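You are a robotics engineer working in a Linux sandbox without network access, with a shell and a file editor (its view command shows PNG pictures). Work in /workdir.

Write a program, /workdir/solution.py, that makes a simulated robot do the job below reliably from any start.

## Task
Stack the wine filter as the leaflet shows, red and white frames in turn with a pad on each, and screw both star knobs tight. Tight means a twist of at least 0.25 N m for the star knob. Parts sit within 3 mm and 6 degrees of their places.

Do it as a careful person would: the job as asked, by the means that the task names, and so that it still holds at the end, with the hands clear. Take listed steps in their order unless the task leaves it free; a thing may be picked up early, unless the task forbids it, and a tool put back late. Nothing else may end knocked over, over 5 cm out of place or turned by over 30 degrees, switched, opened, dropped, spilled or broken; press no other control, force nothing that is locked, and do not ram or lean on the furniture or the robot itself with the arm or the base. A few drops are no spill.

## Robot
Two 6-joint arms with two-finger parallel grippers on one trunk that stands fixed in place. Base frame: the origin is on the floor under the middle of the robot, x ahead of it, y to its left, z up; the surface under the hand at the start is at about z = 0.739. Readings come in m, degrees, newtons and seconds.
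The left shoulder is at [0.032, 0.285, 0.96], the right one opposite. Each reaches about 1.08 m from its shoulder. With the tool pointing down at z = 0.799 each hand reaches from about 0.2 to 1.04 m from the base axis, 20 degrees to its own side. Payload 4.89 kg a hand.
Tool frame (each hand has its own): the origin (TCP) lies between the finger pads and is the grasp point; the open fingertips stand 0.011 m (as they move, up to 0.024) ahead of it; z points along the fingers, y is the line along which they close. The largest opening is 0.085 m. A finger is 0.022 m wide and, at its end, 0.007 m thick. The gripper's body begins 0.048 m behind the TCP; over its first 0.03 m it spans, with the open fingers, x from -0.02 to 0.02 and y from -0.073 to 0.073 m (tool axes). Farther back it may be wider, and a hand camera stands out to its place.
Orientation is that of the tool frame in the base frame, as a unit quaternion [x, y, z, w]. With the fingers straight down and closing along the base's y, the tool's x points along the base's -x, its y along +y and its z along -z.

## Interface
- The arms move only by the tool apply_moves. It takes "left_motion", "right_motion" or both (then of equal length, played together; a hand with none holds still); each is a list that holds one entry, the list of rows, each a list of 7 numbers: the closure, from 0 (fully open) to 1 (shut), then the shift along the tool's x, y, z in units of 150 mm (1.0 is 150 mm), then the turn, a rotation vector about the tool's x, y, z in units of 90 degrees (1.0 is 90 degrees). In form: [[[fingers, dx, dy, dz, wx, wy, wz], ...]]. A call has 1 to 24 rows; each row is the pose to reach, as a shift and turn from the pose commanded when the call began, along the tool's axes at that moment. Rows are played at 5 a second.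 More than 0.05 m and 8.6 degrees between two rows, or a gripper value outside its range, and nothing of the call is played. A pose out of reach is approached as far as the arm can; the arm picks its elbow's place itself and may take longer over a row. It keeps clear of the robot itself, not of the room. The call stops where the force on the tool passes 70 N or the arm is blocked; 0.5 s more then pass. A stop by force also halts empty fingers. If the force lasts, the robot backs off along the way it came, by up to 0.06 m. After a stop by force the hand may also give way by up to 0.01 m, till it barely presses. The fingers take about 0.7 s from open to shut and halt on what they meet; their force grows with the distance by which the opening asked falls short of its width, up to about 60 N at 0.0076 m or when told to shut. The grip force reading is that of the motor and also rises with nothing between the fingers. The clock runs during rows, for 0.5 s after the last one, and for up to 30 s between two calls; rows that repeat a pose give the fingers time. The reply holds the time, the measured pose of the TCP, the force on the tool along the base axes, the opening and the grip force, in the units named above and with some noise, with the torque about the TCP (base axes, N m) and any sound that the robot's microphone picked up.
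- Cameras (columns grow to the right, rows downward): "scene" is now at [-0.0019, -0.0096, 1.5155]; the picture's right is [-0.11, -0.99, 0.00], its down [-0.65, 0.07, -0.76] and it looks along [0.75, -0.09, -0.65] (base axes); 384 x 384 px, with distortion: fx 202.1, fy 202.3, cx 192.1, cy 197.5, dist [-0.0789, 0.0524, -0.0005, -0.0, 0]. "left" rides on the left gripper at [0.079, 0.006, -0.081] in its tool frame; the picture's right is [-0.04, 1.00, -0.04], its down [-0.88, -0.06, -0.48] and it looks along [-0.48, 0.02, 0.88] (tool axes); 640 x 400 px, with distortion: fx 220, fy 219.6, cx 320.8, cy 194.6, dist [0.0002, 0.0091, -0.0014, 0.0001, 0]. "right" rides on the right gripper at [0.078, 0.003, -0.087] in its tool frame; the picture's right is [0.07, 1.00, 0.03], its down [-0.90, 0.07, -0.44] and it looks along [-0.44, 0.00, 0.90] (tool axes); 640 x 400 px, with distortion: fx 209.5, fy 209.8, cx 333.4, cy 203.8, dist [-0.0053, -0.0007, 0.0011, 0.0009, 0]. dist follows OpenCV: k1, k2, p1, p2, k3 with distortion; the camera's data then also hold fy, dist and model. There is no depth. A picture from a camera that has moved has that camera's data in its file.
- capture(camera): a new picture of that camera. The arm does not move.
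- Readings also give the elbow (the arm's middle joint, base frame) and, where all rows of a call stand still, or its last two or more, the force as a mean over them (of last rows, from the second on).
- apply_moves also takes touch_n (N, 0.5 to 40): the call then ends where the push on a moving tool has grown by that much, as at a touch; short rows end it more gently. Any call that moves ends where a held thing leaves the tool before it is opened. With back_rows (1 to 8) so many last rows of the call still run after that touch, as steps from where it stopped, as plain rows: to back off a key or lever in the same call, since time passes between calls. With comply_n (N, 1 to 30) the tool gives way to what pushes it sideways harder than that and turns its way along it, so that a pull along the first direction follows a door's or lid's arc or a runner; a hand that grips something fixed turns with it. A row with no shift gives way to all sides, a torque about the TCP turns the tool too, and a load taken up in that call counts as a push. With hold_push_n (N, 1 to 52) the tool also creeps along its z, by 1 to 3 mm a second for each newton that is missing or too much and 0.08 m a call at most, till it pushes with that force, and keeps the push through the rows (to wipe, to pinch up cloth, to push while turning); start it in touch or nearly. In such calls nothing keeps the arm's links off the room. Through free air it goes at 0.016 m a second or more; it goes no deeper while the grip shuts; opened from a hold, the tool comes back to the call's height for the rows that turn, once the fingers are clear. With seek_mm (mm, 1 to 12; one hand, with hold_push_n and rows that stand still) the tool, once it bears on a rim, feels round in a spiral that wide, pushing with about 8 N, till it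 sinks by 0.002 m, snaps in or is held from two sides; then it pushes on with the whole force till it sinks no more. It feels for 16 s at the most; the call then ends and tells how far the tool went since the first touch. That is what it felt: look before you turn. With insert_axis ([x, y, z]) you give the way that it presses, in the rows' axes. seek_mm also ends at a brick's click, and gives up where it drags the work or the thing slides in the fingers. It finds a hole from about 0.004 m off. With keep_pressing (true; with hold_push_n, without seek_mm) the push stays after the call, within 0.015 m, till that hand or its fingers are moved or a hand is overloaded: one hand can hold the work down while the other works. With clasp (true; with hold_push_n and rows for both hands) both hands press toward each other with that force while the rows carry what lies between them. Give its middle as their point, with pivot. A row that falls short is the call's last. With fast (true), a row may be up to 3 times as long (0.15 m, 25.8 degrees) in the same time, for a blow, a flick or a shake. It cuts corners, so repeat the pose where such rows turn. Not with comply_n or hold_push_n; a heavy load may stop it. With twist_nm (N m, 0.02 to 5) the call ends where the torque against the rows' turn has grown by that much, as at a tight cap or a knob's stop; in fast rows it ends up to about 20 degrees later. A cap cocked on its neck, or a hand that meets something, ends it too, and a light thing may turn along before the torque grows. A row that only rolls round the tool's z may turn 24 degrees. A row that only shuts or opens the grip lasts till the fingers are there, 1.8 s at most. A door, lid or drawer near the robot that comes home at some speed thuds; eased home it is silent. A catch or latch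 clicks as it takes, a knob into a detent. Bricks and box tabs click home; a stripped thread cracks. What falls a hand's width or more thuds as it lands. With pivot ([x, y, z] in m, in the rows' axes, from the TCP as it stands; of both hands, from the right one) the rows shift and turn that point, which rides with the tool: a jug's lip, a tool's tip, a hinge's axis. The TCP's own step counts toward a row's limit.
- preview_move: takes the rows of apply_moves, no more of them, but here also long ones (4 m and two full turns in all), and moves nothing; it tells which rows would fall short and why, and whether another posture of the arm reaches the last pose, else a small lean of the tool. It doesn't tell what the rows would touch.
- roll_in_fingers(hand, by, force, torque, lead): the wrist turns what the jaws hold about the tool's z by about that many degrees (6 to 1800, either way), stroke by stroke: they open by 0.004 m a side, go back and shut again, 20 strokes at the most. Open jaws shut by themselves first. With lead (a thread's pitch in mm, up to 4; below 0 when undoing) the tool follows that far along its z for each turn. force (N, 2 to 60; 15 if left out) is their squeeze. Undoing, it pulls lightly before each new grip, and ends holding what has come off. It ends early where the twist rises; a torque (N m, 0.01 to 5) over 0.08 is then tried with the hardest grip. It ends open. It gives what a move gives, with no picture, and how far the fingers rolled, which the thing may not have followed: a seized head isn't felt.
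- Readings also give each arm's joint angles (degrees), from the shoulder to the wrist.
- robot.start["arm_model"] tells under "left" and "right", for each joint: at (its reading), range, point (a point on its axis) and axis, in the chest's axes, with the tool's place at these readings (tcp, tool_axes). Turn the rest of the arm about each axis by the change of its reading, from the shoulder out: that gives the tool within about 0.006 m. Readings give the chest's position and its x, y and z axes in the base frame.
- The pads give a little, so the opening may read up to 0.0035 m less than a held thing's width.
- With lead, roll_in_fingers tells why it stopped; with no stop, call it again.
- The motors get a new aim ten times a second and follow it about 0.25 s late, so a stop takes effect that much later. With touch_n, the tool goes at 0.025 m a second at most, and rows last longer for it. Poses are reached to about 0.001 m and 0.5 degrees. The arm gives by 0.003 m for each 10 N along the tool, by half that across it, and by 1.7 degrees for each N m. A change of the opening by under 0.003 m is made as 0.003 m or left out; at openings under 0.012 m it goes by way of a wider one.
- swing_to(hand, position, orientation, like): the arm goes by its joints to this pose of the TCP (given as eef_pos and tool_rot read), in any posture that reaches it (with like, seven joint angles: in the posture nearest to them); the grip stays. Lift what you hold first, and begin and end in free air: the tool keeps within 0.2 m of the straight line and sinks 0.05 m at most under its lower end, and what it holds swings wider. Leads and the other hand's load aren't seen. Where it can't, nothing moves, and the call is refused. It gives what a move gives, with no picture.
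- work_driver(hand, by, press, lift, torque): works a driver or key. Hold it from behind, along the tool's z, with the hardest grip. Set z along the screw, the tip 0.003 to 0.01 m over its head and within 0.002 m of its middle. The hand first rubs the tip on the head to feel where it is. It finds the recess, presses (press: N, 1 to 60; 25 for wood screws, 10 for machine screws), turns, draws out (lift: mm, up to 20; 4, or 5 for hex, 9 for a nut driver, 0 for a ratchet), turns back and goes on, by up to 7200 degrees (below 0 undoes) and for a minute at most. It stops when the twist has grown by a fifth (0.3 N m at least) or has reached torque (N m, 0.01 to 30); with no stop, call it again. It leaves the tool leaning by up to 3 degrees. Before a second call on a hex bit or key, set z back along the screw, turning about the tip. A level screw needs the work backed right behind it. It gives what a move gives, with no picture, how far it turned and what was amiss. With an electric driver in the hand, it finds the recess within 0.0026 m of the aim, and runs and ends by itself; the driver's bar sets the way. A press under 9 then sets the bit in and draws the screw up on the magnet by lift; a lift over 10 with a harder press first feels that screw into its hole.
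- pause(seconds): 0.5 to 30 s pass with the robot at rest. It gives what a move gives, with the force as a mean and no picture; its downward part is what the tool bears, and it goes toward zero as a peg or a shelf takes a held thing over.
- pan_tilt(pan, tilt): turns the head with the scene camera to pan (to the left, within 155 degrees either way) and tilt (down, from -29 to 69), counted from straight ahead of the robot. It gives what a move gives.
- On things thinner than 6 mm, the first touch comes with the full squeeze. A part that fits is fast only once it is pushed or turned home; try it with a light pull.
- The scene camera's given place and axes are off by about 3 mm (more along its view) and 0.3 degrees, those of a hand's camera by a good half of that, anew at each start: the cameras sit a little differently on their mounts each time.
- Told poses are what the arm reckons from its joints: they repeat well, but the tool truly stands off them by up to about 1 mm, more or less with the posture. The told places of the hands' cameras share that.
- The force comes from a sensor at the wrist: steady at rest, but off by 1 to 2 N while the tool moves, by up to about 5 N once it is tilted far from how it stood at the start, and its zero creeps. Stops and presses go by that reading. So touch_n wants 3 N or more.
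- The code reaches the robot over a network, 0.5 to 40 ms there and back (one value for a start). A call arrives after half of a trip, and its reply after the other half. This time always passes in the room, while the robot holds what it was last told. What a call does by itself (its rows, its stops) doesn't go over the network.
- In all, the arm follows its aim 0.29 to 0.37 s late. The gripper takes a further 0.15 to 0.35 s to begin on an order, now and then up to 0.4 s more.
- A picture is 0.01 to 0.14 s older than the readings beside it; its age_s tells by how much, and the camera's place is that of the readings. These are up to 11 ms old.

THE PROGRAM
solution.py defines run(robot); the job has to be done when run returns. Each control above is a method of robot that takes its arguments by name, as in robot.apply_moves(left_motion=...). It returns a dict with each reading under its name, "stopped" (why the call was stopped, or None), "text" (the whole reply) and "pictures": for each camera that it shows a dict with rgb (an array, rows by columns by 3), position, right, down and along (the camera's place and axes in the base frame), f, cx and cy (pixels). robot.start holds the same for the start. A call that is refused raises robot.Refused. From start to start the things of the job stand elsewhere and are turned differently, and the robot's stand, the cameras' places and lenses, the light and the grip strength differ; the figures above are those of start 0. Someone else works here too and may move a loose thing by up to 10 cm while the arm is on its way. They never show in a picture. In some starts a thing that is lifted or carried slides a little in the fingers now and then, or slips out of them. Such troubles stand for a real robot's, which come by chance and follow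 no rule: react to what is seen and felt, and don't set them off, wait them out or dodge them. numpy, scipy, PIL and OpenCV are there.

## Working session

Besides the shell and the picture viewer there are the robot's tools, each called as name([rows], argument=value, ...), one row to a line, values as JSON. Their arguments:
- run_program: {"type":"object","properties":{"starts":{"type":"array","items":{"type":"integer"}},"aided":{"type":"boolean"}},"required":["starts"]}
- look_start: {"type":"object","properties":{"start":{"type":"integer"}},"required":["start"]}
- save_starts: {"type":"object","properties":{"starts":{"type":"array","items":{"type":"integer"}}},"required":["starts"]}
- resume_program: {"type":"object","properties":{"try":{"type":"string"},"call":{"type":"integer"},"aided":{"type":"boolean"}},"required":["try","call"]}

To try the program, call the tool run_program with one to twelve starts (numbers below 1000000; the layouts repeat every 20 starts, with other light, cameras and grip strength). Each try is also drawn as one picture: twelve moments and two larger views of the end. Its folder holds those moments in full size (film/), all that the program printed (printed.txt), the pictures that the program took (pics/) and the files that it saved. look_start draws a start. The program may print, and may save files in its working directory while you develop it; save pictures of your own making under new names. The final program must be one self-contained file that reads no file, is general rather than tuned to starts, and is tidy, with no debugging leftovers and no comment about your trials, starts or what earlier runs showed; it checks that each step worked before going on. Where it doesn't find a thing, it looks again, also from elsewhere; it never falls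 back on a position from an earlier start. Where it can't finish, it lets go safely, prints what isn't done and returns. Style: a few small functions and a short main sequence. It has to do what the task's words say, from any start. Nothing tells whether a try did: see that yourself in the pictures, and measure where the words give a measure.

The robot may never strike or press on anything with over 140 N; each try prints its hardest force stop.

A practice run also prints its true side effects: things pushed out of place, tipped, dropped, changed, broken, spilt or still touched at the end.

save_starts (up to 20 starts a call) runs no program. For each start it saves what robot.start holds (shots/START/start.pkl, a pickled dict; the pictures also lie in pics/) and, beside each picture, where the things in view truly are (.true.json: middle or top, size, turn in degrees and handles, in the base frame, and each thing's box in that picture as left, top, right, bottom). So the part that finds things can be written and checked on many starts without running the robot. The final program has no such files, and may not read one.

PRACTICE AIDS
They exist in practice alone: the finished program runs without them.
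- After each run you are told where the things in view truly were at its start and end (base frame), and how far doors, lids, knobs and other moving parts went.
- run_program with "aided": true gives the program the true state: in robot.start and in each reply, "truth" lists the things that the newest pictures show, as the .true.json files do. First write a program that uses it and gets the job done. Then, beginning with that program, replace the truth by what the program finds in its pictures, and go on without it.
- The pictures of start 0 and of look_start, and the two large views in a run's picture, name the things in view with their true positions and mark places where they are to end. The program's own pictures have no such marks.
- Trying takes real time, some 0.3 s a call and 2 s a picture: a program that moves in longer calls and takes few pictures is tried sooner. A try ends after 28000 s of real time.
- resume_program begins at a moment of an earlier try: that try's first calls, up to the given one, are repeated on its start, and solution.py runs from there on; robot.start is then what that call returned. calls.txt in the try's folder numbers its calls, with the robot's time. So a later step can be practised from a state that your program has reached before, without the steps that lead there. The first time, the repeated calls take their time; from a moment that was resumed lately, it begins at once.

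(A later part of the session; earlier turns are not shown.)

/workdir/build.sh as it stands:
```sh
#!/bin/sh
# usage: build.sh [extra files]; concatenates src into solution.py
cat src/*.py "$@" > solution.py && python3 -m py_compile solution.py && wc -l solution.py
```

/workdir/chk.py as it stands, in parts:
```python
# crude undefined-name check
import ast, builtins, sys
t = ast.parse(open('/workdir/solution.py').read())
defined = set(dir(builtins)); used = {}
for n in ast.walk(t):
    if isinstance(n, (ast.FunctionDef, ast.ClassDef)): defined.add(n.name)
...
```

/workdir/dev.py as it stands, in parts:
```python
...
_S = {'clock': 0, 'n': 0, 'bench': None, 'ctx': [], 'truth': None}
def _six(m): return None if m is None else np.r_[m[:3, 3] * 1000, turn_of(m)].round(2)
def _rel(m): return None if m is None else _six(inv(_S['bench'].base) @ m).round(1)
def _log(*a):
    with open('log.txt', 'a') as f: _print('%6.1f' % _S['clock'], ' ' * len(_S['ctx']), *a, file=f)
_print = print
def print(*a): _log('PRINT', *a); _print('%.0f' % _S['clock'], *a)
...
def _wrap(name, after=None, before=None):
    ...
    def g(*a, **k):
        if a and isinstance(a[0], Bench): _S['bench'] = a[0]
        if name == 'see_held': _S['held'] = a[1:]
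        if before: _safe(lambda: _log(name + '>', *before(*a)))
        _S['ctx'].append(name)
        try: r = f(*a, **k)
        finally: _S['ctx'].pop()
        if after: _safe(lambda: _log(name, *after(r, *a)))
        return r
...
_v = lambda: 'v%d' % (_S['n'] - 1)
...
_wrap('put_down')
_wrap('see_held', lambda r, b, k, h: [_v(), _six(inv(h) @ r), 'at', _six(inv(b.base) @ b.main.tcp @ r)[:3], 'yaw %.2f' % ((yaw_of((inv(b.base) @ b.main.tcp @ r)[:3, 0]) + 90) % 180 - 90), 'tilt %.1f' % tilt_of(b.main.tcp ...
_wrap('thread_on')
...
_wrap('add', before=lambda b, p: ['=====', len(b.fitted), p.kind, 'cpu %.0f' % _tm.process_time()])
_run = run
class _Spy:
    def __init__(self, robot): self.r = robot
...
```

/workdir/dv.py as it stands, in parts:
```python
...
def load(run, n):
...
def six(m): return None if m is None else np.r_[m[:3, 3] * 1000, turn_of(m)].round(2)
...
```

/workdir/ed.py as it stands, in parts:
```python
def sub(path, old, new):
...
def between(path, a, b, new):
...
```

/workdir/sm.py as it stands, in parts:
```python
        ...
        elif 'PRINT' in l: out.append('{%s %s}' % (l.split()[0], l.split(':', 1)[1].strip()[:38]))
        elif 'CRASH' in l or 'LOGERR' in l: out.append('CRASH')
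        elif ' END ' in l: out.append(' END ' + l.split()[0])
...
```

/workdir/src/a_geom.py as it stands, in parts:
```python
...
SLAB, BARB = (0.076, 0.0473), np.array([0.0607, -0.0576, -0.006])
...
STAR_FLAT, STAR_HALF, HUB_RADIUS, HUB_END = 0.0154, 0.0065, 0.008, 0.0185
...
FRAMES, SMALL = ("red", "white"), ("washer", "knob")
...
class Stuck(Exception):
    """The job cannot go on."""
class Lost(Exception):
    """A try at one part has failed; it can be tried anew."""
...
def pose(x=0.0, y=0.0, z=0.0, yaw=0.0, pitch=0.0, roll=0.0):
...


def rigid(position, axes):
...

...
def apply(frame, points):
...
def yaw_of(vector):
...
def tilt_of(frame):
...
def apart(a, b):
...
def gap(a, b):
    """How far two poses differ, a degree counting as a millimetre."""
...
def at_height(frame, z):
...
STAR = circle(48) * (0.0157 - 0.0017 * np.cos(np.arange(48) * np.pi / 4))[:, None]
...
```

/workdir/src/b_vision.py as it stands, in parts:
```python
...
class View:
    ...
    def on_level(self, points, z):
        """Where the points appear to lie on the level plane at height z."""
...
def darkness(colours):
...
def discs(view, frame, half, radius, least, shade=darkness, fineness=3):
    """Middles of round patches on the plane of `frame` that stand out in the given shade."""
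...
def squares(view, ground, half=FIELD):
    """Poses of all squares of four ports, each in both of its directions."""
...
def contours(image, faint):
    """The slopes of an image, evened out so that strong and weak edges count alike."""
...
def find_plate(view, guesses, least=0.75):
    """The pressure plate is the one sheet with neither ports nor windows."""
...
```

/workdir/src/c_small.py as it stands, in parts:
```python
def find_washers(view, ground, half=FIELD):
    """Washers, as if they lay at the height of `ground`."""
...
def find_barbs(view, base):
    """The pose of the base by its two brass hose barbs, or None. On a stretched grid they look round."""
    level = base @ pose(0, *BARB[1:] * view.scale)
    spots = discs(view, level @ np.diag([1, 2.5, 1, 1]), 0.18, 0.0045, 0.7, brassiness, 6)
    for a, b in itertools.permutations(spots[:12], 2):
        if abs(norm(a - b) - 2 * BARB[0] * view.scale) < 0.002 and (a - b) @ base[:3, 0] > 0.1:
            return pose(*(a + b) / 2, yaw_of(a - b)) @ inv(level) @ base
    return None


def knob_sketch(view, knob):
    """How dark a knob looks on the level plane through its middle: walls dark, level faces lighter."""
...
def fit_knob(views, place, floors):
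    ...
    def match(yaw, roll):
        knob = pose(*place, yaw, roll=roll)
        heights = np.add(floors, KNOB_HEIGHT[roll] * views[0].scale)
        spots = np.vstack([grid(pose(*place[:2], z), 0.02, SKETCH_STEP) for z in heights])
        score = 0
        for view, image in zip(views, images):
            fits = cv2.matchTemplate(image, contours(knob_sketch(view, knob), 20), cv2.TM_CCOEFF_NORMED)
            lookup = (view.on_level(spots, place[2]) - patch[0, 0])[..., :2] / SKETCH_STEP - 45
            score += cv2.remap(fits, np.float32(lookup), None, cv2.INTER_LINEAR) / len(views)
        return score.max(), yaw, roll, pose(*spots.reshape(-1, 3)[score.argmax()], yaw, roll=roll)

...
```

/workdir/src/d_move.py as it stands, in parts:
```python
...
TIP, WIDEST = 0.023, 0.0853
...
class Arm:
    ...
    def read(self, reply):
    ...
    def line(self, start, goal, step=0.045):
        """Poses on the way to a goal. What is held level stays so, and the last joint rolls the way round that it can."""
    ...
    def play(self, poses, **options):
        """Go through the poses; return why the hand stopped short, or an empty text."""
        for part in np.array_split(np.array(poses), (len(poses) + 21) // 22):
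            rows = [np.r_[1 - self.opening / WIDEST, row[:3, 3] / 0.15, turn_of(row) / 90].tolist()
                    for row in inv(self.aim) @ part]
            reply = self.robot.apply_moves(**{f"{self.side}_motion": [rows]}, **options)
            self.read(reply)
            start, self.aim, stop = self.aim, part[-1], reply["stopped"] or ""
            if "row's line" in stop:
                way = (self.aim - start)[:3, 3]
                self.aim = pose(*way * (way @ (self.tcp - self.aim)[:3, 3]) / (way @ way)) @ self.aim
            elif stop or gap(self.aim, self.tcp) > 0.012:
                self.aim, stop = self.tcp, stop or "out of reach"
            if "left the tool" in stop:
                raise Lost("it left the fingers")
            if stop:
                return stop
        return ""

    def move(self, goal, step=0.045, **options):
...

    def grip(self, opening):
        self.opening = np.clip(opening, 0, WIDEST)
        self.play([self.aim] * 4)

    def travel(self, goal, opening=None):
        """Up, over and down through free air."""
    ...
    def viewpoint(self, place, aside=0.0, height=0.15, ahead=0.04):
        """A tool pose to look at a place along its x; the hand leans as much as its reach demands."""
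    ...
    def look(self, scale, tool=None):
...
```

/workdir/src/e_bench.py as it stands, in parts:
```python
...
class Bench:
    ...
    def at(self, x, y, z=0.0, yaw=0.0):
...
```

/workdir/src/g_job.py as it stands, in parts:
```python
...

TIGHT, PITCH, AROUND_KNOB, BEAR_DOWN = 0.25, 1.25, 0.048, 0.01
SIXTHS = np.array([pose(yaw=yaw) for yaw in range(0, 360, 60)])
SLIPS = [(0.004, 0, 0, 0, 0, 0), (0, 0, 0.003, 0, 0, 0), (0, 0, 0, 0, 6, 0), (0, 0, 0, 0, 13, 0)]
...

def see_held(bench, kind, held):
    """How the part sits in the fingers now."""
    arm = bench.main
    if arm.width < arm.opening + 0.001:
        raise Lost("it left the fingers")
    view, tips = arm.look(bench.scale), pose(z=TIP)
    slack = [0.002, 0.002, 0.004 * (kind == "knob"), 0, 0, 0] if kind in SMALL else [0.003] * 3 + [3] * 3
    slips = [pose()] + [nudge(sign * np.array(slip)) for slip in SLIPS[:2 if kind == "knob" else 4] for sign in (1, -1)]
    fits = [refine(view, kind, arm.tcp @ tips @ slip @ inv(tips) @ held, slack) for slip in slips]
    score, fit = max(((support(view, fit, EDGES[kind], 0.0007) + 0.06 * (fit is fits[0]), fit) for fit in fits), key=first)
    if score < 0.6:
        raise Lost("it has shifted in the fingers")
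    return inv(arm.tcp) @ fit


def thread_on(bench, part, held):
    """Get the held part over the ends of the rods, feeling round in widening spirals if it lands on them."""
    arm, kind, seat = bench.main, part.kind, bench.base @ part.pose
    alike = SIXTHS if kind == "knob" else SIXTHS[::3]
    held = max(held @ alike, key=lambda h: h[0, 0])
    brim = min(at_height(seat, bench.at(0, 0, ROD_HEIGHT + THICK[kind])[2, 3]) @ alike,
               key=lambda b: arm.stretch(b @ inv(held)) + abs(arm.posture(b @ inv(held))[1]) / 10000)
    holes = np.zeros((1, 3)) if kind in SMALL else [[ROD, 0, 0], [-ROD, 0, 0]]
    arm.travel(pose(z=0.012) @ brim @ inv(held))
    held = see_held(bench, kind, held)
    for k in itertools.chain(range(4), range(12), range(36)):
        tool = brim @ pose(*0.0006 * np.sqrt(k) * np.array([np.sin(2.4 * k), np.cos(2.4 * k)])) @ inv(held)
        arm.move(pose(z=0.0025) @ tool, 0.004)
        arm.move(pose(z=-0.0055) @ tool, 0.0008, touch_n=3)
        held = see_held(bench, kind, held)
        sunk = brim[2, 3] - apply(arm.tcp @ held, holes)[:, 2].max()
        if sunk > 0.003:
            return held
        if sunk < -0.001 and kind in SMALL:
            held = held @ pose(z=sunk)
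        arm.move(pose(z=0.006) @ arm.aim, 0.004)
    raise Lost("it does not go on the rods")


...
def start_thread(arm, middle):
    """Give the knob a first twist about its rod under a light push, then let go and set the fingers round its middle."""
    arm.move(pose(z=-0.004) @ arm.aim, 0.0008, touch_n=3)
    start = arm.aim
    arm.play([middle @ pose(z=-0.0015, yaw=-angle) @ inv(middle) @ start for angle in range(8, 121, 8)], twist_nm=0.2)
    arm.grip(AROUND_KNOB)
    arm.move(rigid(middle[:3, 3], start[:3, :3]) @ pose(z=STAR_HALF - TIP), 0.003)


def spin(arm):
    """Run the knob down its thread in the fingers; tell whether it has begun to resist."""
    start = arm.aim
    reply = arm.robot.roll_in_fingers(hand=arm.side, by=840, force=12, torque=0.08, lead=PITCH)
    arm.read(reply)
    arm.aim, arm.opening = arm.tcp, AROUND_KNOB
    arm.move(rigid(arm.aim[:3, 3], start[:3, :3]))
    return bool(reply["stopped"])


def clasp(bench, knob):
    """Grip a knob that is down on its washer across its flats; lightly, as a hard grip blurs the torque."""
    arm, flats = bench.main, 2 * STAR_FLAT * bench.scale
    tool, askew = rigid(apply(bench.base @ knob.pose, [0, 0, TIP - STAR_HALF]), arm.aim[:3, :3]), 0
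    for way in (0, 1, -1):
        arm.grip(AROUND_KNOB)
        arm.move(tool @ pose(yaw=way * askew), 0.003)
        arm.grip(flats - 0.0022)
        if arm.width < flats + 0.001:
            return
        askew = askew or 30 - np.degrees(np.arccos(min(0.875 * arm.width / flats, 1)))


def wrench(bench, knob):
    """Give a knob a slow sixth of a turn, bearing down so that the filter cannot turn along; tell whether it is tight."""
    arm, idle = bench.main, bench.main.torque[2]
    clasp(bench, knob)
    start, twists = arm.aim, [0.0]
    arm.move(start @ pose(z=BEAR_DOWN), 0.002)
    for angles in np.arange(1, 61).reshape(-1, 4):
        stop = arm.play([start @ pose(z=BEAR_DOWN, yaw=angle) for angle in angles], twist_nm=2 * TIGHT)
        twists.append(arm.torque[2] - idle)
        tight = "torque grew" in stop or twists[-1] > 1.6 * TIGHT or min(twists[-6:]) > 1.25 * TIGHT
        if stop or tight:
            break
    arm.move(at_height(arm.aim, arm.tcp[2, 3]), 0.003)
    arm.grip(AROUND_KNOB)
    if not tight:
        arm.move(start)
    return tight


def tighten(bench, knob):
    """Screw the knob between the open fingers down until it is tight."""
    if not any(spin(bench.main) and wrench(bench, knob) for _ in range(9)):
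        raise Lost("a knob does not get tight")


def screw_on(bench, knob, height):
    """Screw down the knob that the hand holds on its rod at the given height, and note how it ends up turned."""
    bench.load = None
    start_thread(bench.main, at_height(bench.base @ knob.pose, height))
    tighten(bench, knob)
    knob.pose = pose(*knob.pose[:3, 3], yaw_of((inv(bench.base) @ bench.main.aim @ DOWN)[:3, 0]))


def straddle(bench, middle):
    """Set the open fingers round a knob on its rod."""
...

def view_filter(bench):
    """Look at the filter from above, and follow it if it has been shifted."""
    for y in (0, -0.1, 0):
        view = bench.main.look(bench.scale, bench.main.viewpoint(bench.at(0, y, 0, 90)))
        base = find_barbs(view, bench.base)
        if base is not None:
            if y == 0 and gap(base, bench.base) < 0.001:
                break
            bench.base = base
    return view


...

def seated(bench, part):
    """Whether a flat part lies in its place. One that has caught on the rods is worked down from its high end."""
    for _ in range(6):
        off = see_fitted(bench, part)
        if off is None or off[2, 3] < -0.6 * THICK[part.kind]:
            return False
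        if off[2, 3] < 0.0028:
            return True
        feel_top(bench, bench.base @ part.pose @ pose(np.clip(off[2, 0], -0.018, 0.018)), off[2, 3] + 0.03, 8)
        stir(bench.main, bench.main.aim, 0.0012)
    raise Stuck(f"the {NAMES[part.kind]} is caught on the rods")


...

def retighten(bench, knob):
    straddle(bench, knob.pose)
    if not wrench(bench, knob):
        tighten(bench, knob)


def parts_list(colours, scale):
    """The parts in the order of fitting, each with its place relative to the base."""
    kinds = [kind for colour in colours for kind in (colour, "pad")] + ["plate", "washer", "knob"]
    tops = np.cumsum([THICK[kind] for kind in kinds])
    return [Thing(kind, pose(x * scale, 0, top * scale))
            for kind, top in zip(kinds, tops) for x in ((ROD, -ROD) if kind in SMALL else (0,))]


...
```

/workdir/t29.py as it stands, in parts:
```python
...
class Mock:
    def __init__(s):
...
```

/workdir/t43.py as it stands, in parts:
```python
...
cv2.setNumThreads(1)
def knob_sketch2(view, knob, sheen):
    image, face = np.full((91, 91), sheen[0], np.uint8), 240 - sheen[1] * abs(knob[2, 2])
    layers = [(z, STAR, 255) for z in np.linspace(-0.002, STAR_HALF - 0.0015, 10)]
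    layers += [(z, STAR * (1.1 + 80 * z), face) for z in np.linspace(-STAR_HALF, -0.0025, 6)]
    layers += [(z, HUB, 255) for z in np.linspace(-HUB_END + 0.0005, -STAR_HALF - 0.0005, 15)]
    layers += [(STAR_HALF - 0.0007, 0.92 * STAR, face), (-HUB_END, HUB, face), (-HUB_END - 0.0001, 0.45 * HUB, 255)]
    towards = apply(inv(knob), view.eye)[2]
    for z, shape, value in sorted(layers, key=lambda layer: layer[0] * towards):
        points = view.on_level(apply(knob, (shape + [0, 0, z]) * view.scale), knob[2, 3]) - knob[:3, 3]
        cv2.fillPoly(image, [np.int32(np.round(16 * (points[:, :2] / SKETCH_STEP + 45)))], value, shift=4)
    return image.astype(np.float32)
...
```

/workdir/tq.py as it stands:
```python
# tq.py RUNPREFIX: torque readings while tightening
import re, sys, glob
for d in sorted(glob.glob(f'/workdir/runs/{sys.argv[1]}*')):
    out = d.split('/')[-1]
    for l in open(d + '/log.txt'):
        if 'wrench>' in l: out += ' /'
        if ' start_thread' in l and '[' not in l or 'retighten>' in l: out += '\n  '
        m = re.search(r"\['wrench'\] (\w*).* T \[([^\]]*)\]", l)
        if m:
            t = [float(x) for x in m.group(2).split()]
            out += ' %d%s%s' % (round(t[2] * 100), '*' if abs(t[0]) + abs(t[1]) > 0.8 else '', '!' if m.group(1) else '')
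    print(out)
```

```bash
cd /workdir; cat ed.py; cat > p1.py <<'E'
from ed import *
between('c','def knob_sketch','    layers = [(z, STAR, 255)','''def knob_sketch(view, knob, ground):
    """How dark a knob looks on the level plane through its middle, against a ground of a given darkness."""
    image, face = np.full((91, 91), ground, np.uint8), 240 - (90 + 0.8 * ground) * abs(knob[2, 2])
''')
sub('c','''            fits = cv2.matchTemplate(image, contours(knob_sketch(view, knob), 20), cv2.TM_CCOEFF_NORMED)
''','''            sketches = [contours(knob_sketch(view, knob, ground), 20) for ground in (0, 140)]
            fits = np.max([cv2.matchTemplate(image, sketch, cv2.TM_CCOEFF_NORMED) for sketch in sketches], 0)
''')
between('c','    spots = discs(view, level @ np.diag','    return None\n\n\ndef knob_sketch','''    for yaw in (0, -20, 20, -40, 40):
        turned = level @ pose(yaw=yaw)
        spots = discs(view, turned @ np.diag([1, 2.5, 1, 1]), 0.18, 0.0045, 0.7, brassiness, 6)
        for a, b in itertools.permutations(spots[:12], 2):
            if abs(norm(a - b) - 2 * BARB[0] * view.scale) < 0.002 and (a - b) @ turned[:3, 0] > 0.97 * norm(a - b):
                return pose(*(a + b) / 2, yaw_of(a - b)) @ inv(level) @ base
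''')
sub('d','gap(self.aim, self.tcp) > 0.012','gap(self.aim, self.tcp) > 0.015')
sub('d','''    def grip(self, opening):''','''    def settle(self, goal):
        """Make a short move through free air, making up for any drift of the hand from its aim."""
        for _ in range(3):
            self.play(self.line(self.aim, goal, 0.003) + [goal])
            if norm((self.tcp - goal)[:3, 3]) < 0.0012:
                return
            self.aim = self.tcp

    def grip(self, opening):''')
between('g','def see_held','    slack = [0.002','''def see_held(arm, view, kind, held):
    """How the part sits in the fingers now."""
    if arm.width < arm.opening + 0.001:
        raise Lost("it left the fingers")
    tips = pose(z=TIP)
''')
sub('g','''    arm.travel(pose(z=0.012) @ brim @ inv(held))
    held = see_held(bench, kind, held)''','''    arm.travel(pose(z=0.012) @ brim @ inv(held))
    held = see_held(arm, arm.look(bench.scale), kind, held)''')
sub('g','''        held = see_held(bench, kind, held)
        sunk''','''        view = arm.look(bench.scale)
        held = see_held(arm, view, kind, held)
        sunk''')
sub('g','''        if sunk < -0.001 and kind in SMALL:
            held = held @ pose(z=sunk)
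''','''        if sunk < -0.0006 and kind in SMALL:
            held[:3, 3] = apply(inv(arm.tcp), view.on_level((arm.tcp @ held)[:3, 3], brim[2, 3]))
''')
sub('g','''    arm.move(rigid(middle[:3, 3], start[:3, :3]) @ pose(z=STAR_HALF - TIP), 0.003)''','''    arm.settle(rigid(middle[:3, 3], start[:3, :3]) @ pose(z=STAR_HALF - TIP))''')
sub('g','''    arm.move(rigid(arm.aim[:3, 3], start[:3, :3]))
''','''    arm.settle(at_height(start, arm.tcp[2, 3]))
''')
between('g','def clasp','def screw_on','''def clasp(bench, knob):
    """Grip a knob that is down on its washer across its flats; lightly, as a hard grip blurs the torque."""
    arm, flats = bench.main, 2 * STAR_FLAT * bench.scale
    tool, askew = rigid(apply(bench.base @ knob.pose, [0, 0, TIP - STAR_HALF]), arm.aim[:3, :3]), 0
    for way in (0, -1, 1):
        arm.grip(AROUND_KNOB)
        arm.settle(tool @ pose(yaw=way * askew))
        arm.grip(flats - 0.0022)
        if arm.width < flats + 0.0016:
            return
        askew = askew or 30 - np.degrees(np.arccos(min(0.875 * arm.width / flats, 1)))


def wrench(bench, knob):
    """Give a knob up to a sixth of a turn, bearing down so that the filter cannot turn along; return the highest twist."""
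    arm, idle = bench.main, bench.main.torque[2]
    clasp(bench, knob)
    start, twist = arm.aim, 0.0
    arm.move(start @ pose(z=BEAR_DOWN), 0.002)
    for angles in np.arange(1, 61).reshape(-1, 4):
        stop = arm.play([start @ pose(z=BEAR_DOWN, yaw=angle) for angle in angles], twist_nm=FIRM)
        twist = max(twist, arm.torque[2] - idle, FIRM * ("torque grew" in stop))
        if stop or twist >= FIRM:
            break
    arm.move(at_height(arm.aim, arm.tcp[2, 3]), 0.003)
    arm.grip(AROUND_KNOB)
    if twist < FIRM:
        arm.move(start)
    return twist


def tighten(bench, knob, twist=0.0):
    """Screw down the knob between the open fingers until it takes a firm twist, or an ample one twice running."""
    for _ in range(14):
        if twist >= SNUG or spin(bench.main):
            before, twist = twist, wrench(bench, knob)
            if twist >= FIRM or min(before, twist) >= AMPLE:
                return
    raise Lost("a knob does not get tight")


''')
sub('g','TIGHT, PITCH, AROUND_KNOB, BEAR_DOWN = 0.25, 1.25, 0.048, 0.01','''TIGHT, PITCH, AROUND_KNOB, BEAR_DOWN = 0.25, 1.25, 0.048, 0.01
SNUG, AMPLE, FIRM = 0.08, 1.6 * TIGHT, 2 * TIGHT''')
sub('g','torque=0.08, lead','torque=SNUG, lead')
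between('g','def view_filter','def seated','''def view_filter(bench, aside=0.0):
    """Look at the filter from above, and follow it if it has been shifted."""
    for y in (0, -0.1, 0):
        view = bench.main.look(bench.scale, bench.main.viewpoint(bench.at(aside, y, 0, 90)))
        base = find_barbs(view, bench.base)
        if base is not None:
            shift = gap(base, bench.base)
            if shift > 0.0015:
                bench.base = base
            if y == 0 and shift < 0.02:
                break
    return view


def see_fitted(bench, part):
    """The pose of a flat part on the rods relative to its place; None if it is not there."""
    for aside in (0, 0.06, -0.06):
        view, seat = view_filter(bench, aside), bench.base @ part.pose
        if part.kind == "washer":
            found = [washer.pose for washer in find_washers(view, seat, 0.01) if apart(washer.pose, seat) < 0.003]
        elif part.kind == "plate":
            found = [plate.pose for plate in find_plate(view, [seat, seat @ pose(z=0.015)], 0.5)]
        else:
            found = [frame for z in (0, 0.03, 0.06) for frame, _ in squares(view, seat @ pose(z=z), 0.06)]
        found = [inv(seat) @ frame @ pose(yaw=90 * k) for frame in found for k in range(4) if apart(frame, seat) < 0.005]
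        found = [off for off in found if abs(yaw_of(off[:3, 0])) < 6]
        if found:
            return max(found, key=lambda off: off[2, 3])
    return None


''')
between('g','def retighten','def parts_list','''def retighten(bench, knob):
    """Tightening one knob eases the other, so each gets a last twist."""
    view_filter(bench)
    straddle(bench, knob.pose)
    tighten(bench, knob, SNUG)


''')
E
cp -r src src_bak23; python3 p1.py; diff -r src src_bak23 | head -20; python3 chk.py; grep -h " clasp 0" runs/023*/log.txt | awk '{print $3}' | sort | uniq -c | head -12; cat t29.py
```

```text
def sub(path, old, new):
    path = path if '.' in path else __import__('glob').glob(f'/workdir/src/{path}_*.py')[0]
    s = open(path).read()
    assert s.count(old) == 1, (path, old, s.count(old))
    open(path, 'w').write(s.replace(old, new))
def between(path, a, b, new):
    path = path if '.' in path else __import__('glob').glob(f'/workdir/src/{path}_*.py')[0]
    s = open(path).read()
    i = s.index(a); j = s.index(b, i) if b else len(s)
    open(path, 'w').write(s[:i] + new + s[j:])
diff -r src/c_small.py src_bak23/c_small.py
29,34c29,32
<     for yaw in (0, -20, 20, -40, 40):
<         turned = level @ pose(yaw=yaw)
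<         spots = discs(view, turned @ np.diag([1, 2.5, 1, 1]), 0.18, 0.0045, 0.7, brassiness, 6)
<         for a, b in itertools.permutations(spots[:12], 2):
<             if abs(norm(a - b) - 2 * BARB[0] * view.scale) < 0.002 and (a - b) @ turned[:3, 0] > 0.97 * norm(a - b):
<                 return pose(*(a + b) / 2, yaw_of(a - b)) @ inv(level) @ base
---
>     spots = discs(view, level @ np.diag([1, 2.5, 1, 1]), 0.18, 0.0045, 0.7, brassiness, 6)
>     for a, b in itertools.permutations(spots[:12], 2):
>         if abs(norm(a - b) - 2 * BARB[0] * view.scale) < 0.002 and (a - b) @ base[:3, 0] > 0.1:
>             return pose(*(a + b) / 2, yaw_of(a - b)) @ inv(level) @ base
38,40c36,38
< def knob_sketch(view, knob, ground):
<     """How dark a knob looks on the level plane through its middle, against a ground of a given darkness."""
<     image, face = np.full((91, 91), ground, np.uint8), 240 - (90 + 0.8 * ground) * abs(knob[2, 2])
---
> def knob_sketch(view, knob):
>     """How dark a knob looks on the level plane through its middle: walls dark, level faces lighter."""
undefined {}
unused ['run']
      2 0.0272
      1 0.0275
      4 0.0279
      3 0.0286
      1 0.0299
      1 0.03
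      4 0.0303
      2 0.0304
      1 0.0307
      6 0.0308
      1 0.0309
      3 0.0311
from dv import *
class Mock:
    def __init__(s):
        s.p={'left':pose(.6,.1,1)@DOWN,'right':pose(.35,-.6,1.03)@DOWN}; s.w=0.085; s.k=17.; s.start=s.reply()
    def reply(s,stop=None):
        r={'stopped':stop,'clock':0,'text':''}
        for a,p in s.p.items():
            r.update({a+'_eef_pos':p[:3,3],a+'_tool_rot':Rotation.from_matrix(p[:3,:3]).as_quat(),a+'_width':s.w,a+'_contact_force':[0,0,0],a+'_ft_torque':[0,0,0.45*(s.w<0.04)]})
        return r
    def apply_moves(s,left_motion=None,**k):
        row=np.array(left_motion[0][-1]); s.p['left']=s.p['left']@nudge(np.r_[row[1:4]*.15,row[4:]*90])
        d=abs((yaw_of(s.p['left'][:3,0])-s.k+30)%60-30); s.w=max((1-row[0])*WIDEST,0.0353*np.cos(np.radians(30-d)))
        return s.reply()
    def roll_in_fingers(s,**k): return s.reply('x')
for k in (0,8,17,29,45,55):
    m=Mock(); m.k=k; b=Bench(m); b.base=pose(.7,.05,.765,-90); kn=parts_list(2*FRAMES,1)[-1]
    straddle(b,kn.pose); clasp(b,kn); print(k,b.main.width, six(inv(b.base)@b.main.tcp@DOWN)); b.main.grip(0.048); retighten(b,kn); screw_on(b,kn,0.86)
print(pickle.load(open('shots/0/start.pkl','rb'))['arm_model']['left']['range'])
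```

```bash
cd /workdir; python3 - <<'E'
import re,glob
for d in sorted(glob.glob('runs/023*')):
    L=open(d+'/log.txt').read(); s=float(re.search(r'scale (\S+)',L).group(1))
    print(d[-2:],' '.join('%.1f'%(float(w)*1000-30.8*s) for w in re.findall(r' clasp (0\.\d+)',L)))
E
cat > p2.py <<'E'
from ed import *
sub('d','''            self.play(self.line(self.aim, goal, 0.003) + [goal])
''','''            if self.play(self.line(self.aim, goal, 0.003) + [goal], touch_n=10):
                raise Lost(f"the {self.side} hand meets something")
''')
sub('g','''        if arm.width < flats + 0.0016:
''','''        if arm.width < flats - 0.0013:
            raise Lost("the fingers miss the knob")
        if arm.width < flats + 0.0016:
''')
between('g','def retighten','def parts_list','''def retighten(bench, knob):
    """Tightening one knob eases the other, so each gets a last twist."""
    for _ in range(3):
        with suppress(Lost):
            view_filter(bench)
            straddle(bench, knob.pose)
            return tighten(bench, knob, SNUG)
    raise Stuck("a star knob does not get tight")


''')
sub('dev.py',"_S['held'] = a[1:]","_S['held'] = a[2:]")
sub('dev.py',"lambda r, b, k, h: [_v(), _six(inv(h) @ r), 'at', _six(inv(b.base) @ b.main.tcp @ r)[:3], 'yaw %.2f' % ((yaw_of((inv(b.base) @ b.main.tcp @ r)[:3, 0]) + 90) % 180 - 90), 'tilt %.1f' % tilt_of(b.main.tcp @ r)]",
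 "lambda r, a, v, k, h: [_v(), _six(inv(h) @ r), 'at', _six(inv(_S['bench'].base) @ a.tcp @ r)[:3], 'yaw %.2f' % ((yaw_of((inv(_S['bench'].base) @ a.tcp @ r)[:3, 0]) + 90) % 180 - 90), 'tilt %.1f' % tilt_of(a.tcp @ r)]")
sub('dev.py',"_run = run\n","def _lost(self, *a): Exception.__init__(self, *a); _log('LOST', *a)\nLost.__init__ = _lost\n_run = run\n")
sub('sm.py',"> 0.32","> 0.499")
sub('sm.py',"        elif 'CRASH'","        elif ' LOST ' in l: out.append('L')\n        elif 'CRASH'")
E
python3 p2.py; python3 chk.py; sed -i 's/retighten(b,kn); /tighten(b,kn,SNUG); /' t29.py; python3 t29.py; cat > t45.py <<'E'
from dv import *
import re
ns=[int(m) for m in re.findall(r'find_barbs v(\d+) False',open('runs/023_start74/log.txt').read())]
for n in ns:
    d=load('023_start74',n); b=find_barbs(d['view'],d['base']); print(n,b is not None and six(inv(d['base'])@b))
bad=0;N=0
for run in sorted(glob.glob('runs/023*')):
    for n,r in re.findall(r'find_barbs v(\d+) \[([^\]]*)\]',open(run+'/log.txt').read())[-5:]:
        d=load(run[5:],int(n)); b=find_barbs(d['view'],d['base']); N+=1
        if b is None or np.abs(six(inv(d['base'])@b)[[0,1,5]]-np.array(r.split(),float)).max()>0.3: print(run,n,r,b is not None and six(inv(d['base'])@b))
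print(N)
E
python3 t45.py
```

```text
65 0.6 0.2 0.2 1.4 0.2 1.0 1.4 0.6
66 0.9 4.5 1.7 0.1 4.0 2.0 1.2
67 0.5 0.1 0.1 2.4 0.5 0.9 0.5
68 
69 1.4 -0.1 0.6 1.7 0.6 0.6 0.6
70 0.3 0.3 0.3 0.7 0.3 0.7 0.7 0.3
71 0.9 4.2 0.9 0.9 0.2 0.9
72 0.6 3.4 1.0 2.3
73 0.1 0.6 0.1 0.1 0.1 0.6 0.1 1.1 0.6
74 0.3 -0.1 0.3 1.3 0.3 0.3 -2.1 -2.8 -2.8 -1.4 -2.5 -2.1 -1.4 -2.1 -2.1 -1.4
77 0.1 4.1 1.3 0.5 0.5
79 0.7 0.0 0.4 0.0 0.4 0.4 0.7 0.4
undefined {}
unused ['run']
0 0.030570696753590684 [-52.   -0.  105.8   0.   -0.   90. ]
8 0.0309503147752827 [-52.    -0.   105.8    0.    -0.    36.74]
17 0.030735913631547828 [-52.    -0.   105.8    0.    -0.    46.46]
29 0.03087407566202067 [-52.   -0.  105.8   0.   -0.   60. ]
45 0.03075989615486313 [-52.    -0.   105.8    0.    -0.    75.62]
55 0.03130277769177231 [-52.    -0.   105.8    0.    -0.    87.47]
[[-170.0, 170.0], [-95.0, 112.0], [0.0, 0.0], [2.0, 164.0], [-66.0, 273.0], [-170.0, 170.0], [-175.0, 175.0]]
91 False
92 [ -3.29 -18.7    0.     0.     0.   -26.18]
93 False
60
```

```bash
cd /workdir; python3 -c "
from ed import *
sub('g','flats - 0.0013','flats - 0.0009')"; python3 dv.py 023_start74 full 2 1 91 92; ./build.sh dev.py
```

```text
1263 solution.py
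```

View /workdir/m.png

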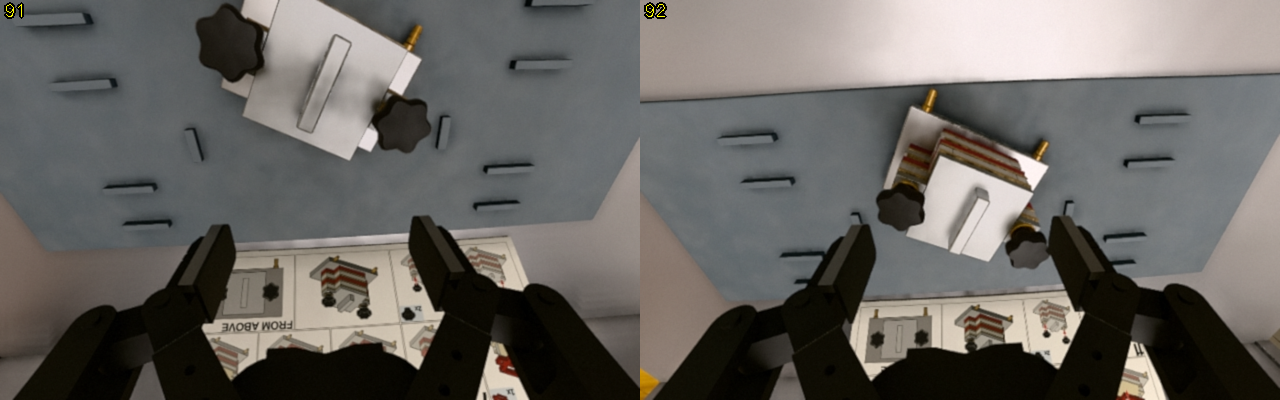

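run_program(starts=[86,91,92,75], aided=false)

```text
start 86: the program ran to its end; ended at 1215 s after 505 calls; force stops 0; side effects: none; picture: runs/026_start86/film.png
truly, at the start (base frame, m): red filter frame middle [0.511, 0.506, 0.758], turned -153.0 degrees; filter pad middle [0.603, 0.379, 0.765], turned 32.0 degrees; white filter frame middle [0.963, -0.133, 0.755], turned -8.0 degrees; filter pad middle [0.694, -0.057, 0.765], turned 161.0 degrees; red filter frame middle [0.778, 0.556, 0.759], turned 5.0 degrees; filter pad middle [0.758, 0.408, 0.765], turned -164.0 degrees; white filter frame middle [0.774, -0.181, 0.759], turned 28.0 degrees; filter pad middle [0.845, -0.026, 0.765], turned -2.0 degrees; pressure plate middle [0.821, 0.168, 0.765], turned -58.0 degrees; washer middle [0.713, 0.308, 0.762], turned -72.0 degrees; washer middle [0.76, 0.043, 0.762], turned 76.0 degrees; star knob middle [0.763, 0.299, 0.765], turned -178.0 degrees; star knob middle [0.593, 0.05, 0.756], turned -93.0 degrees; filter base middle [0.682, 0.166, 0.802], turned -79.0 degrees; grey plastic board middle [0.725, 0.174, 0.753], turned -79.0 degrees
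truly, at the end (base frame, m): red filter frame middle [0.693, 0.171, 0.775], turned 94.0 degrees; filter pad middle [0.694, 0.17, 0.783], turned 93.0 degrees; white filter frame middle [0.693, 0.172, 0.819], turned 93.0 degrees; filter pad middle [0.693, 0.17, 0.797], turned -86.0 degrees; red filter frame middle [0.693, 0.17, 0.805], turned -86.0 degrees; filter pad middle [0.693, 0.17, 0.812], turned -86.0 degrees; white filter frame middle [0.693, 0.17, 0.79], turned 93.0 degrees; filter pad middle [0.693, 0.172, 0.827], turned -87.0 degrees; pressure plate middle [0.693, 0.172, 0.84], turned -87.0 degrees; washer middle [0.69, 0.221, 0.837], turned 58.0 degrees; star knob middle [0.69, 0.222, 0.85], turned 155.0 degrees; star knob middle [0.696, 0.12, 0.85], turned -84.0 degrees
437 white frame: it left the fingers

start 91: the program ran to its end; ended at 1970 s after 888 calls; force stops 0; side effects: none; picture: runs/026_start91/film.png
truly, at the start (base frame, m): red filter frame middle [0.673, 0.403, 0.755], turned -14.0 degrees; filter pad middle [0.71, 0.248, 0.761], turned -8.0 degrees; white filter frame middle [0.927, -0.318, 0.754], turned 1.0 degrees; filter pad middle [0.757, -0.176, 0.761], turned 14.0 degrees; red filter frame middle [0.851, 0.43, 0.754], turned -41.0 degrees; filter pad middle [0.867, 0.268, 0.761], turned 5.0 degrees; white filter frame middle [0.707, -0.329, 0.755], turned -66.0 degrees; filter pad middle [0.905, -0.158, 0.761], turned 11.0 degrees; pressure plate middle [0.89, 0.017, 0.761], turned -84.0 degrees; washer middle [0.807, 0.177, 0.758], turned -70.0 degrees; star knob middle [0.671, 0.154, 0.761], turned -68.0 degrees; star knob middle [0.733, -0.09, 0.761], turned 158.0 degrees; filter base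 middle [0.765, 0.043, 0.799], turned -84.0 degrees
truly, at the end (base frame, m): red filter frame middle [0.775, 0.044, 0.771], turned -87.0 degrees; filter pad middle [0.776, 0.043, 0.779], turned 93.0 degrees; white filter frame middle [0.775, 0.043, 0.817], turned 93.0 degrees; filter pad middle [0.776, 0.044, 0.794], turned -88.0 degrees; red filter frame middle [0.776, 0.044, 0.802], turned -88.0 degrees; filter pad middle [0.776, 0.045, 0.809], turned 92.0 degrees; white filter frame middle [0.776, 0.044, 0.787], turned 92.0 degrees; filter pad middle [0.776, 0.043, 0.824], turned -87.0 degrees; pressure plate middle [0.776, 0.045, 0.838], turned -87.0 degrees; washer middle [0.778, -0.007, 0.835], turned -64.0 degrees; washer middle [0.773, 0.095, 0.835], turned 100.0 degrees; star knob middle [0.778, -0.008, 0.848], turned -70.0 degrees; star knob middle [0.773, 0.096, 0.848], turned 164.0 degrees
truly, parts that move: red gift box left front ear turns from 90 (shut) to 0 (open) degrees: -0 at the start, -0 to -0 on the way, -0 at the end
152 red frame: it left the fingers
171 pad: it left the fingers
189 pad: it left the fingers
391 red frame: it left the fingers
739 star knob: it left the fingers
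1478 star knob: a knob does not get tight

start 92: the program ran to its end; ended at 1202 s after 478 calls; force stops 0; side effects: none; picture: runs/026_start92/film.png
truly, at the start (base frame, m): red filter frame middle [0.598, -0.325, 0.758], turned -99.0 degrees; filter pad middle [0.676, 0.233, 0.764], turned -178.0 degrees; white filter frame middle [0.835, -0.333, 0.758], turned 173.0 degrees; filter pad middle [0.661, -0.197, 0.764], turned -164.0 degrees; red filter frame middle [0.896, 0.412, 0.755], turned 122.0 degrees; filter pad middle [0.841, 0.229, 0.764], turned -177.0 degrees; white filter frame middle [0.643, 0.358, 0.758], turned 176.0 degrees; filter pad middle [0.828, -0.207, 0.764], turned -10.0 degrees; pressure plate middle [0.856, -0.01, 0.765], turned -41.0 degrees; washer middle [0.763, 0.144, 0.761], turned -102.0 degrees; washer middle [0.753, -0.114, 0.761], turned -107.0 degrees; star knob middle [0.651, 0.15, 0.765], turned 38.0 degrees; star knob middle [0.642, -0.077, 0.765], turned -23.0 degrees; filter base middle [0.707, 0.016, 0.802], turned -93.0 degrees; grey plastic board middle [0.752, 0.014, 0.752], turned -93.0 degrees
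truly, at the end (base frame, m): red filter frame middle [0.716, 0.014, 0.775], turned -93.0 degrees; filter pad middle [0.717, 0.015, 0.782], turned -93.0 degrees; white filter frame middle [0.717, 0.014, 0.819], turned -93.0 degrees; filter pad middle [0.717, 0.016, 0.797], turned -95.0 degrees; red filter frame middle [0.718, 0.014, 0.804], turned 87.0 degrees; filter pad middle [0.717, 0.015, 0.812], turned -94.0 degrees; white filter frame middle [0.717, 0.014, 0.789], turned 87.0 degrees; filter pad middle [0.717, 0.015, 0.826], turned -94.0 degrees; pressure plate middle [0.718, 0.014, 0.84], turned -93.0 degrees; washer middle [0.714, -0.037, 0.837], turned -105.0 degrees; star knob middle [0.714, -0.036, 0.85], turned 109.0 degrees; star knob middle [0.72, 0.066, 0.85], turned 75.0 degrees

start 75: the program ran to its end; ended at 1399 s after 561 calls; force stops 0; side effects: none; picture: runs/026_start75/film.png
truly, at the start (base frame, m): red filter frame middle [0.825, 0.107, 0.763], turned -171.0 degrees; filter pad middle [0.747, -0.018, 0.769], turned 0.0 degrees; white filter frame middle [0.845, -0.639, 0.763], turned 156.0 degrees; filter pad middle [0.653, -0.432, 0.769], turned 0.0 degrees; red filter frame middle [0.99, 0.026, 0.763], turned -7.0 degrees; filter pad middle [0.907, -0.061, 0.769], turned 147.0 degrees; white filter frame middle [0.638, -0.55, 0.763], turned -165.0 degrees; filter pad middle [0.818, -0.467, 0.769], turned 149.0 degrees; pressure plate middle [0.899, -0.293, 0.77], turned 61.0 degrees; washer middle [0.821, -0.127, 0.767], turned -72.0 degrees; washer middle [0.763, -0.376, 0.767], turned 64.0 degrees; star knob middle [0.698, -0.117, 0.77], turned 137.0 degrees; star knob middle [0.618, -0.362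, 0.77], turned 108.0 degrees; filter base middle [0.737, -0.236, 0.808], turned -103.0 degrees; grey plastic board middle [0.781, -0.245, 0.758], turned -103.0 degrees
truly, at the end (base frame, m): red filter frame middle [0.74, -0.239, 0.781], turned -118.0 degrees; white filter frame middle [0.741, -0.239, 0.826], turned -118.0 degrees; red filter frame middle [0.74, -0.24, 0.811], turned -118.0 degrees; filter pad middle [0.741, -0.239, 0.833], turned -118.0 degrees; white filter frame middle [0.74, -0.24, 0.796], turned -118.0 degrees; pressure plate middle [0.741, -0.239, 0.848], turned 62.0 degrees; star knob middle [0.765, -0.194, 0.858], turned 22.0 degrees; star knob middle [0.716, -0.286, 0.858], turned 19.0 degrees
995 star knob: it left the fingers
```

```bash
cd /workdir; python3 sm.py 026; python3 tq.py 026 | cut -c1-900; for r in 75 86 91 92; do grep -h "find_barbs" runs/026_start$r/log.txt | tail -4 | awk '{printf "%s %s %s %s %s %s| ", $1,$4,$5,$6,$7,$8}'; echo; done
```

```text
026_start75 r1.000S re: pa: wh: pa: re:R pa: wh: pa:s pl: wa: wa: kn:ttooowwwwL{994.7 it left the fingers}f kn:ttooowwf re:W re:W END 1398.5
026_start86 l0.972S re: pa:s wh:R pa: re: pa: wh:RL{437.2 it left the fingers}? pa: pl: wa: wa: kn:oowwWf kn:??tttooWf re:W re:W END 1215.2
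026_start91 l0.992S re:sL{152.2 it left the fingers} pa:L{171.2 it left the fingers}L{188.9 it left the fingers}s wh:R pa: re:L{391.2 it left the fingers} pa:s wh:R pa: pl: wa: wa:t kn:L{738.8 it left the fingers}ftttooowwwwwwwwwwwwL{1477.5 a knob does not get tight}f kn:tooowwf re:ww re:ww END 1970.5
026_start92 l0.982S re: pa: wh: pa: re: pa: wh:R pa: pl: wa: wa: kn:ooowwWf kn:ooowwWf re:W re:W END 1201.6
026_start75 / 8 6 10 8 11 11 17 10 12 15 12 4 12 18 17 / 12 16 19 22 21 14 23 16 21 15 9 21 7 9 15 / 14 18 20 18 23 11 10 15 14 16 12 14 14 23 22 / 27 23 28 19 19 19 17 16 19 18 22 21 22 15 33 / 16 21 13 13 19 6 20 17 12 12 0 0 1 15 10 / 8 9 11 14 15 15 20 24 31 30 35 43 43 45 46 / 40 45 45 39 40 36 35 26 19 14 2 1 0 -9 28
   / 22 25 27 32 36 35 41 46 31 42 47 51
   / 40 35 44 51
026_start86 / 1 4 11 11 5 8 19 14 13 11 22 27 21 21 17 / 22 17 37 27 27 26 34 17 20 36 38 40 32 31 21 / 20 36 9 33 34 37 25 2 17 41 65 / 13 16 -3 23 25 32 42 41 44 55
   / -4 20 26 19 34 21 44 45 49 56
   / -14!
026_start91 / 10 10 8 12 12 -1 13 16 16 13 12 23 20 18 23 / 9 16 17 14 19 13 14 24 21 14 16 27 23 20 15 / 20 24 19 20 25 23 18 18 22 19 24 18 25 19 22 / 8 13 6 19 7 12 14 20 23 18 17 24 17 23 28 / 22 38 28 32 32 35 34 11 17 22 20 18 27 23 32 / 19 15 16 17 22 13 16 20 22 24 24 26 14 22 21 / 13 13 15 18 16 20 30 24 25 26 21 19 26 20 27 / 5 6 5 7 10 8 8 12 7 5 8 7 11 13 13 / 14 9 15 17 19 21 18 13 22 22 21 20 22 20 19 / 8 -2 2 13 3 16 12 5 14 14 19 22 15 19 21 / 9 5 4 2 3 3 0 0 13 11 10 4 9 6 6 / 5 11 11 14 11 16 19 17 24 23 24 24 19 25 17 / 12 14 15 18 25 26 34 36 43 43 47 46 43 37 42 / 1 46 51 44 33 37 42 35 36 25 27 16 13 10 -2
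   / 25 28 34 36 39 42 48 48 36 26 35 42 37 30 29 / 45 43 37 33 36 39 33 28 26 18 15 7 5 -9 6
   / 42 49 42 35 40 38 34 28 23 15 17 8 10 0 -12 / 33 43 39 45 42 40 37 34 30 22 18 10 7 0 -7
026_start92 / 10 10 11 12 13 13 15 13 9 15 13 13 16 13 19 / 16 23 24 23 24 23 26 27 29 29 33 32 33 35 34 / 29 35 37 34 39 37 43 41 41 44 -1! / 9 11 8 12 10 11 12 13 15 12 14 16 21 17 11 / 16 21 27 27 26 31 26 28 34 34 38 34 28 31 44 / 45 36 43 48 44 47 47 52
   / -12!
   / 5!
1001.5 [-0.4 -0.82 -0.11]  | 1317.0 [-0.36 -0.84 -0.23]  | 1326.6 [-0.23 -0.67 -0.16]  | 1372.8 [-0.35 -0.47 -0.22]  | 
905.2 [-2.35 2.05 -6.65]  | 1146.5 [-0.56 0.56 -0.09]  | 1158.4 [-0.4 0.45 -0.12]  | 1196.0 [-0.29 -0.04 -0.58]  | 
1483.0 [ 0.14 0.7 -3. ]| 1783.8 [-0.29 0.2 -0.14]  | 1791.5 [-0.06 -0.03 -0.23]  | 1883.4 [-0.27 0.39 -0.21]  | 
857.3 [-0.18 0.87 -0.34]  | 1154.2 [ 0.51 0.91 -0.63] | 1163.7 [0.19 0.2 0.01]  | 1180.4 [0.06 0.11 0.12]  | 
```

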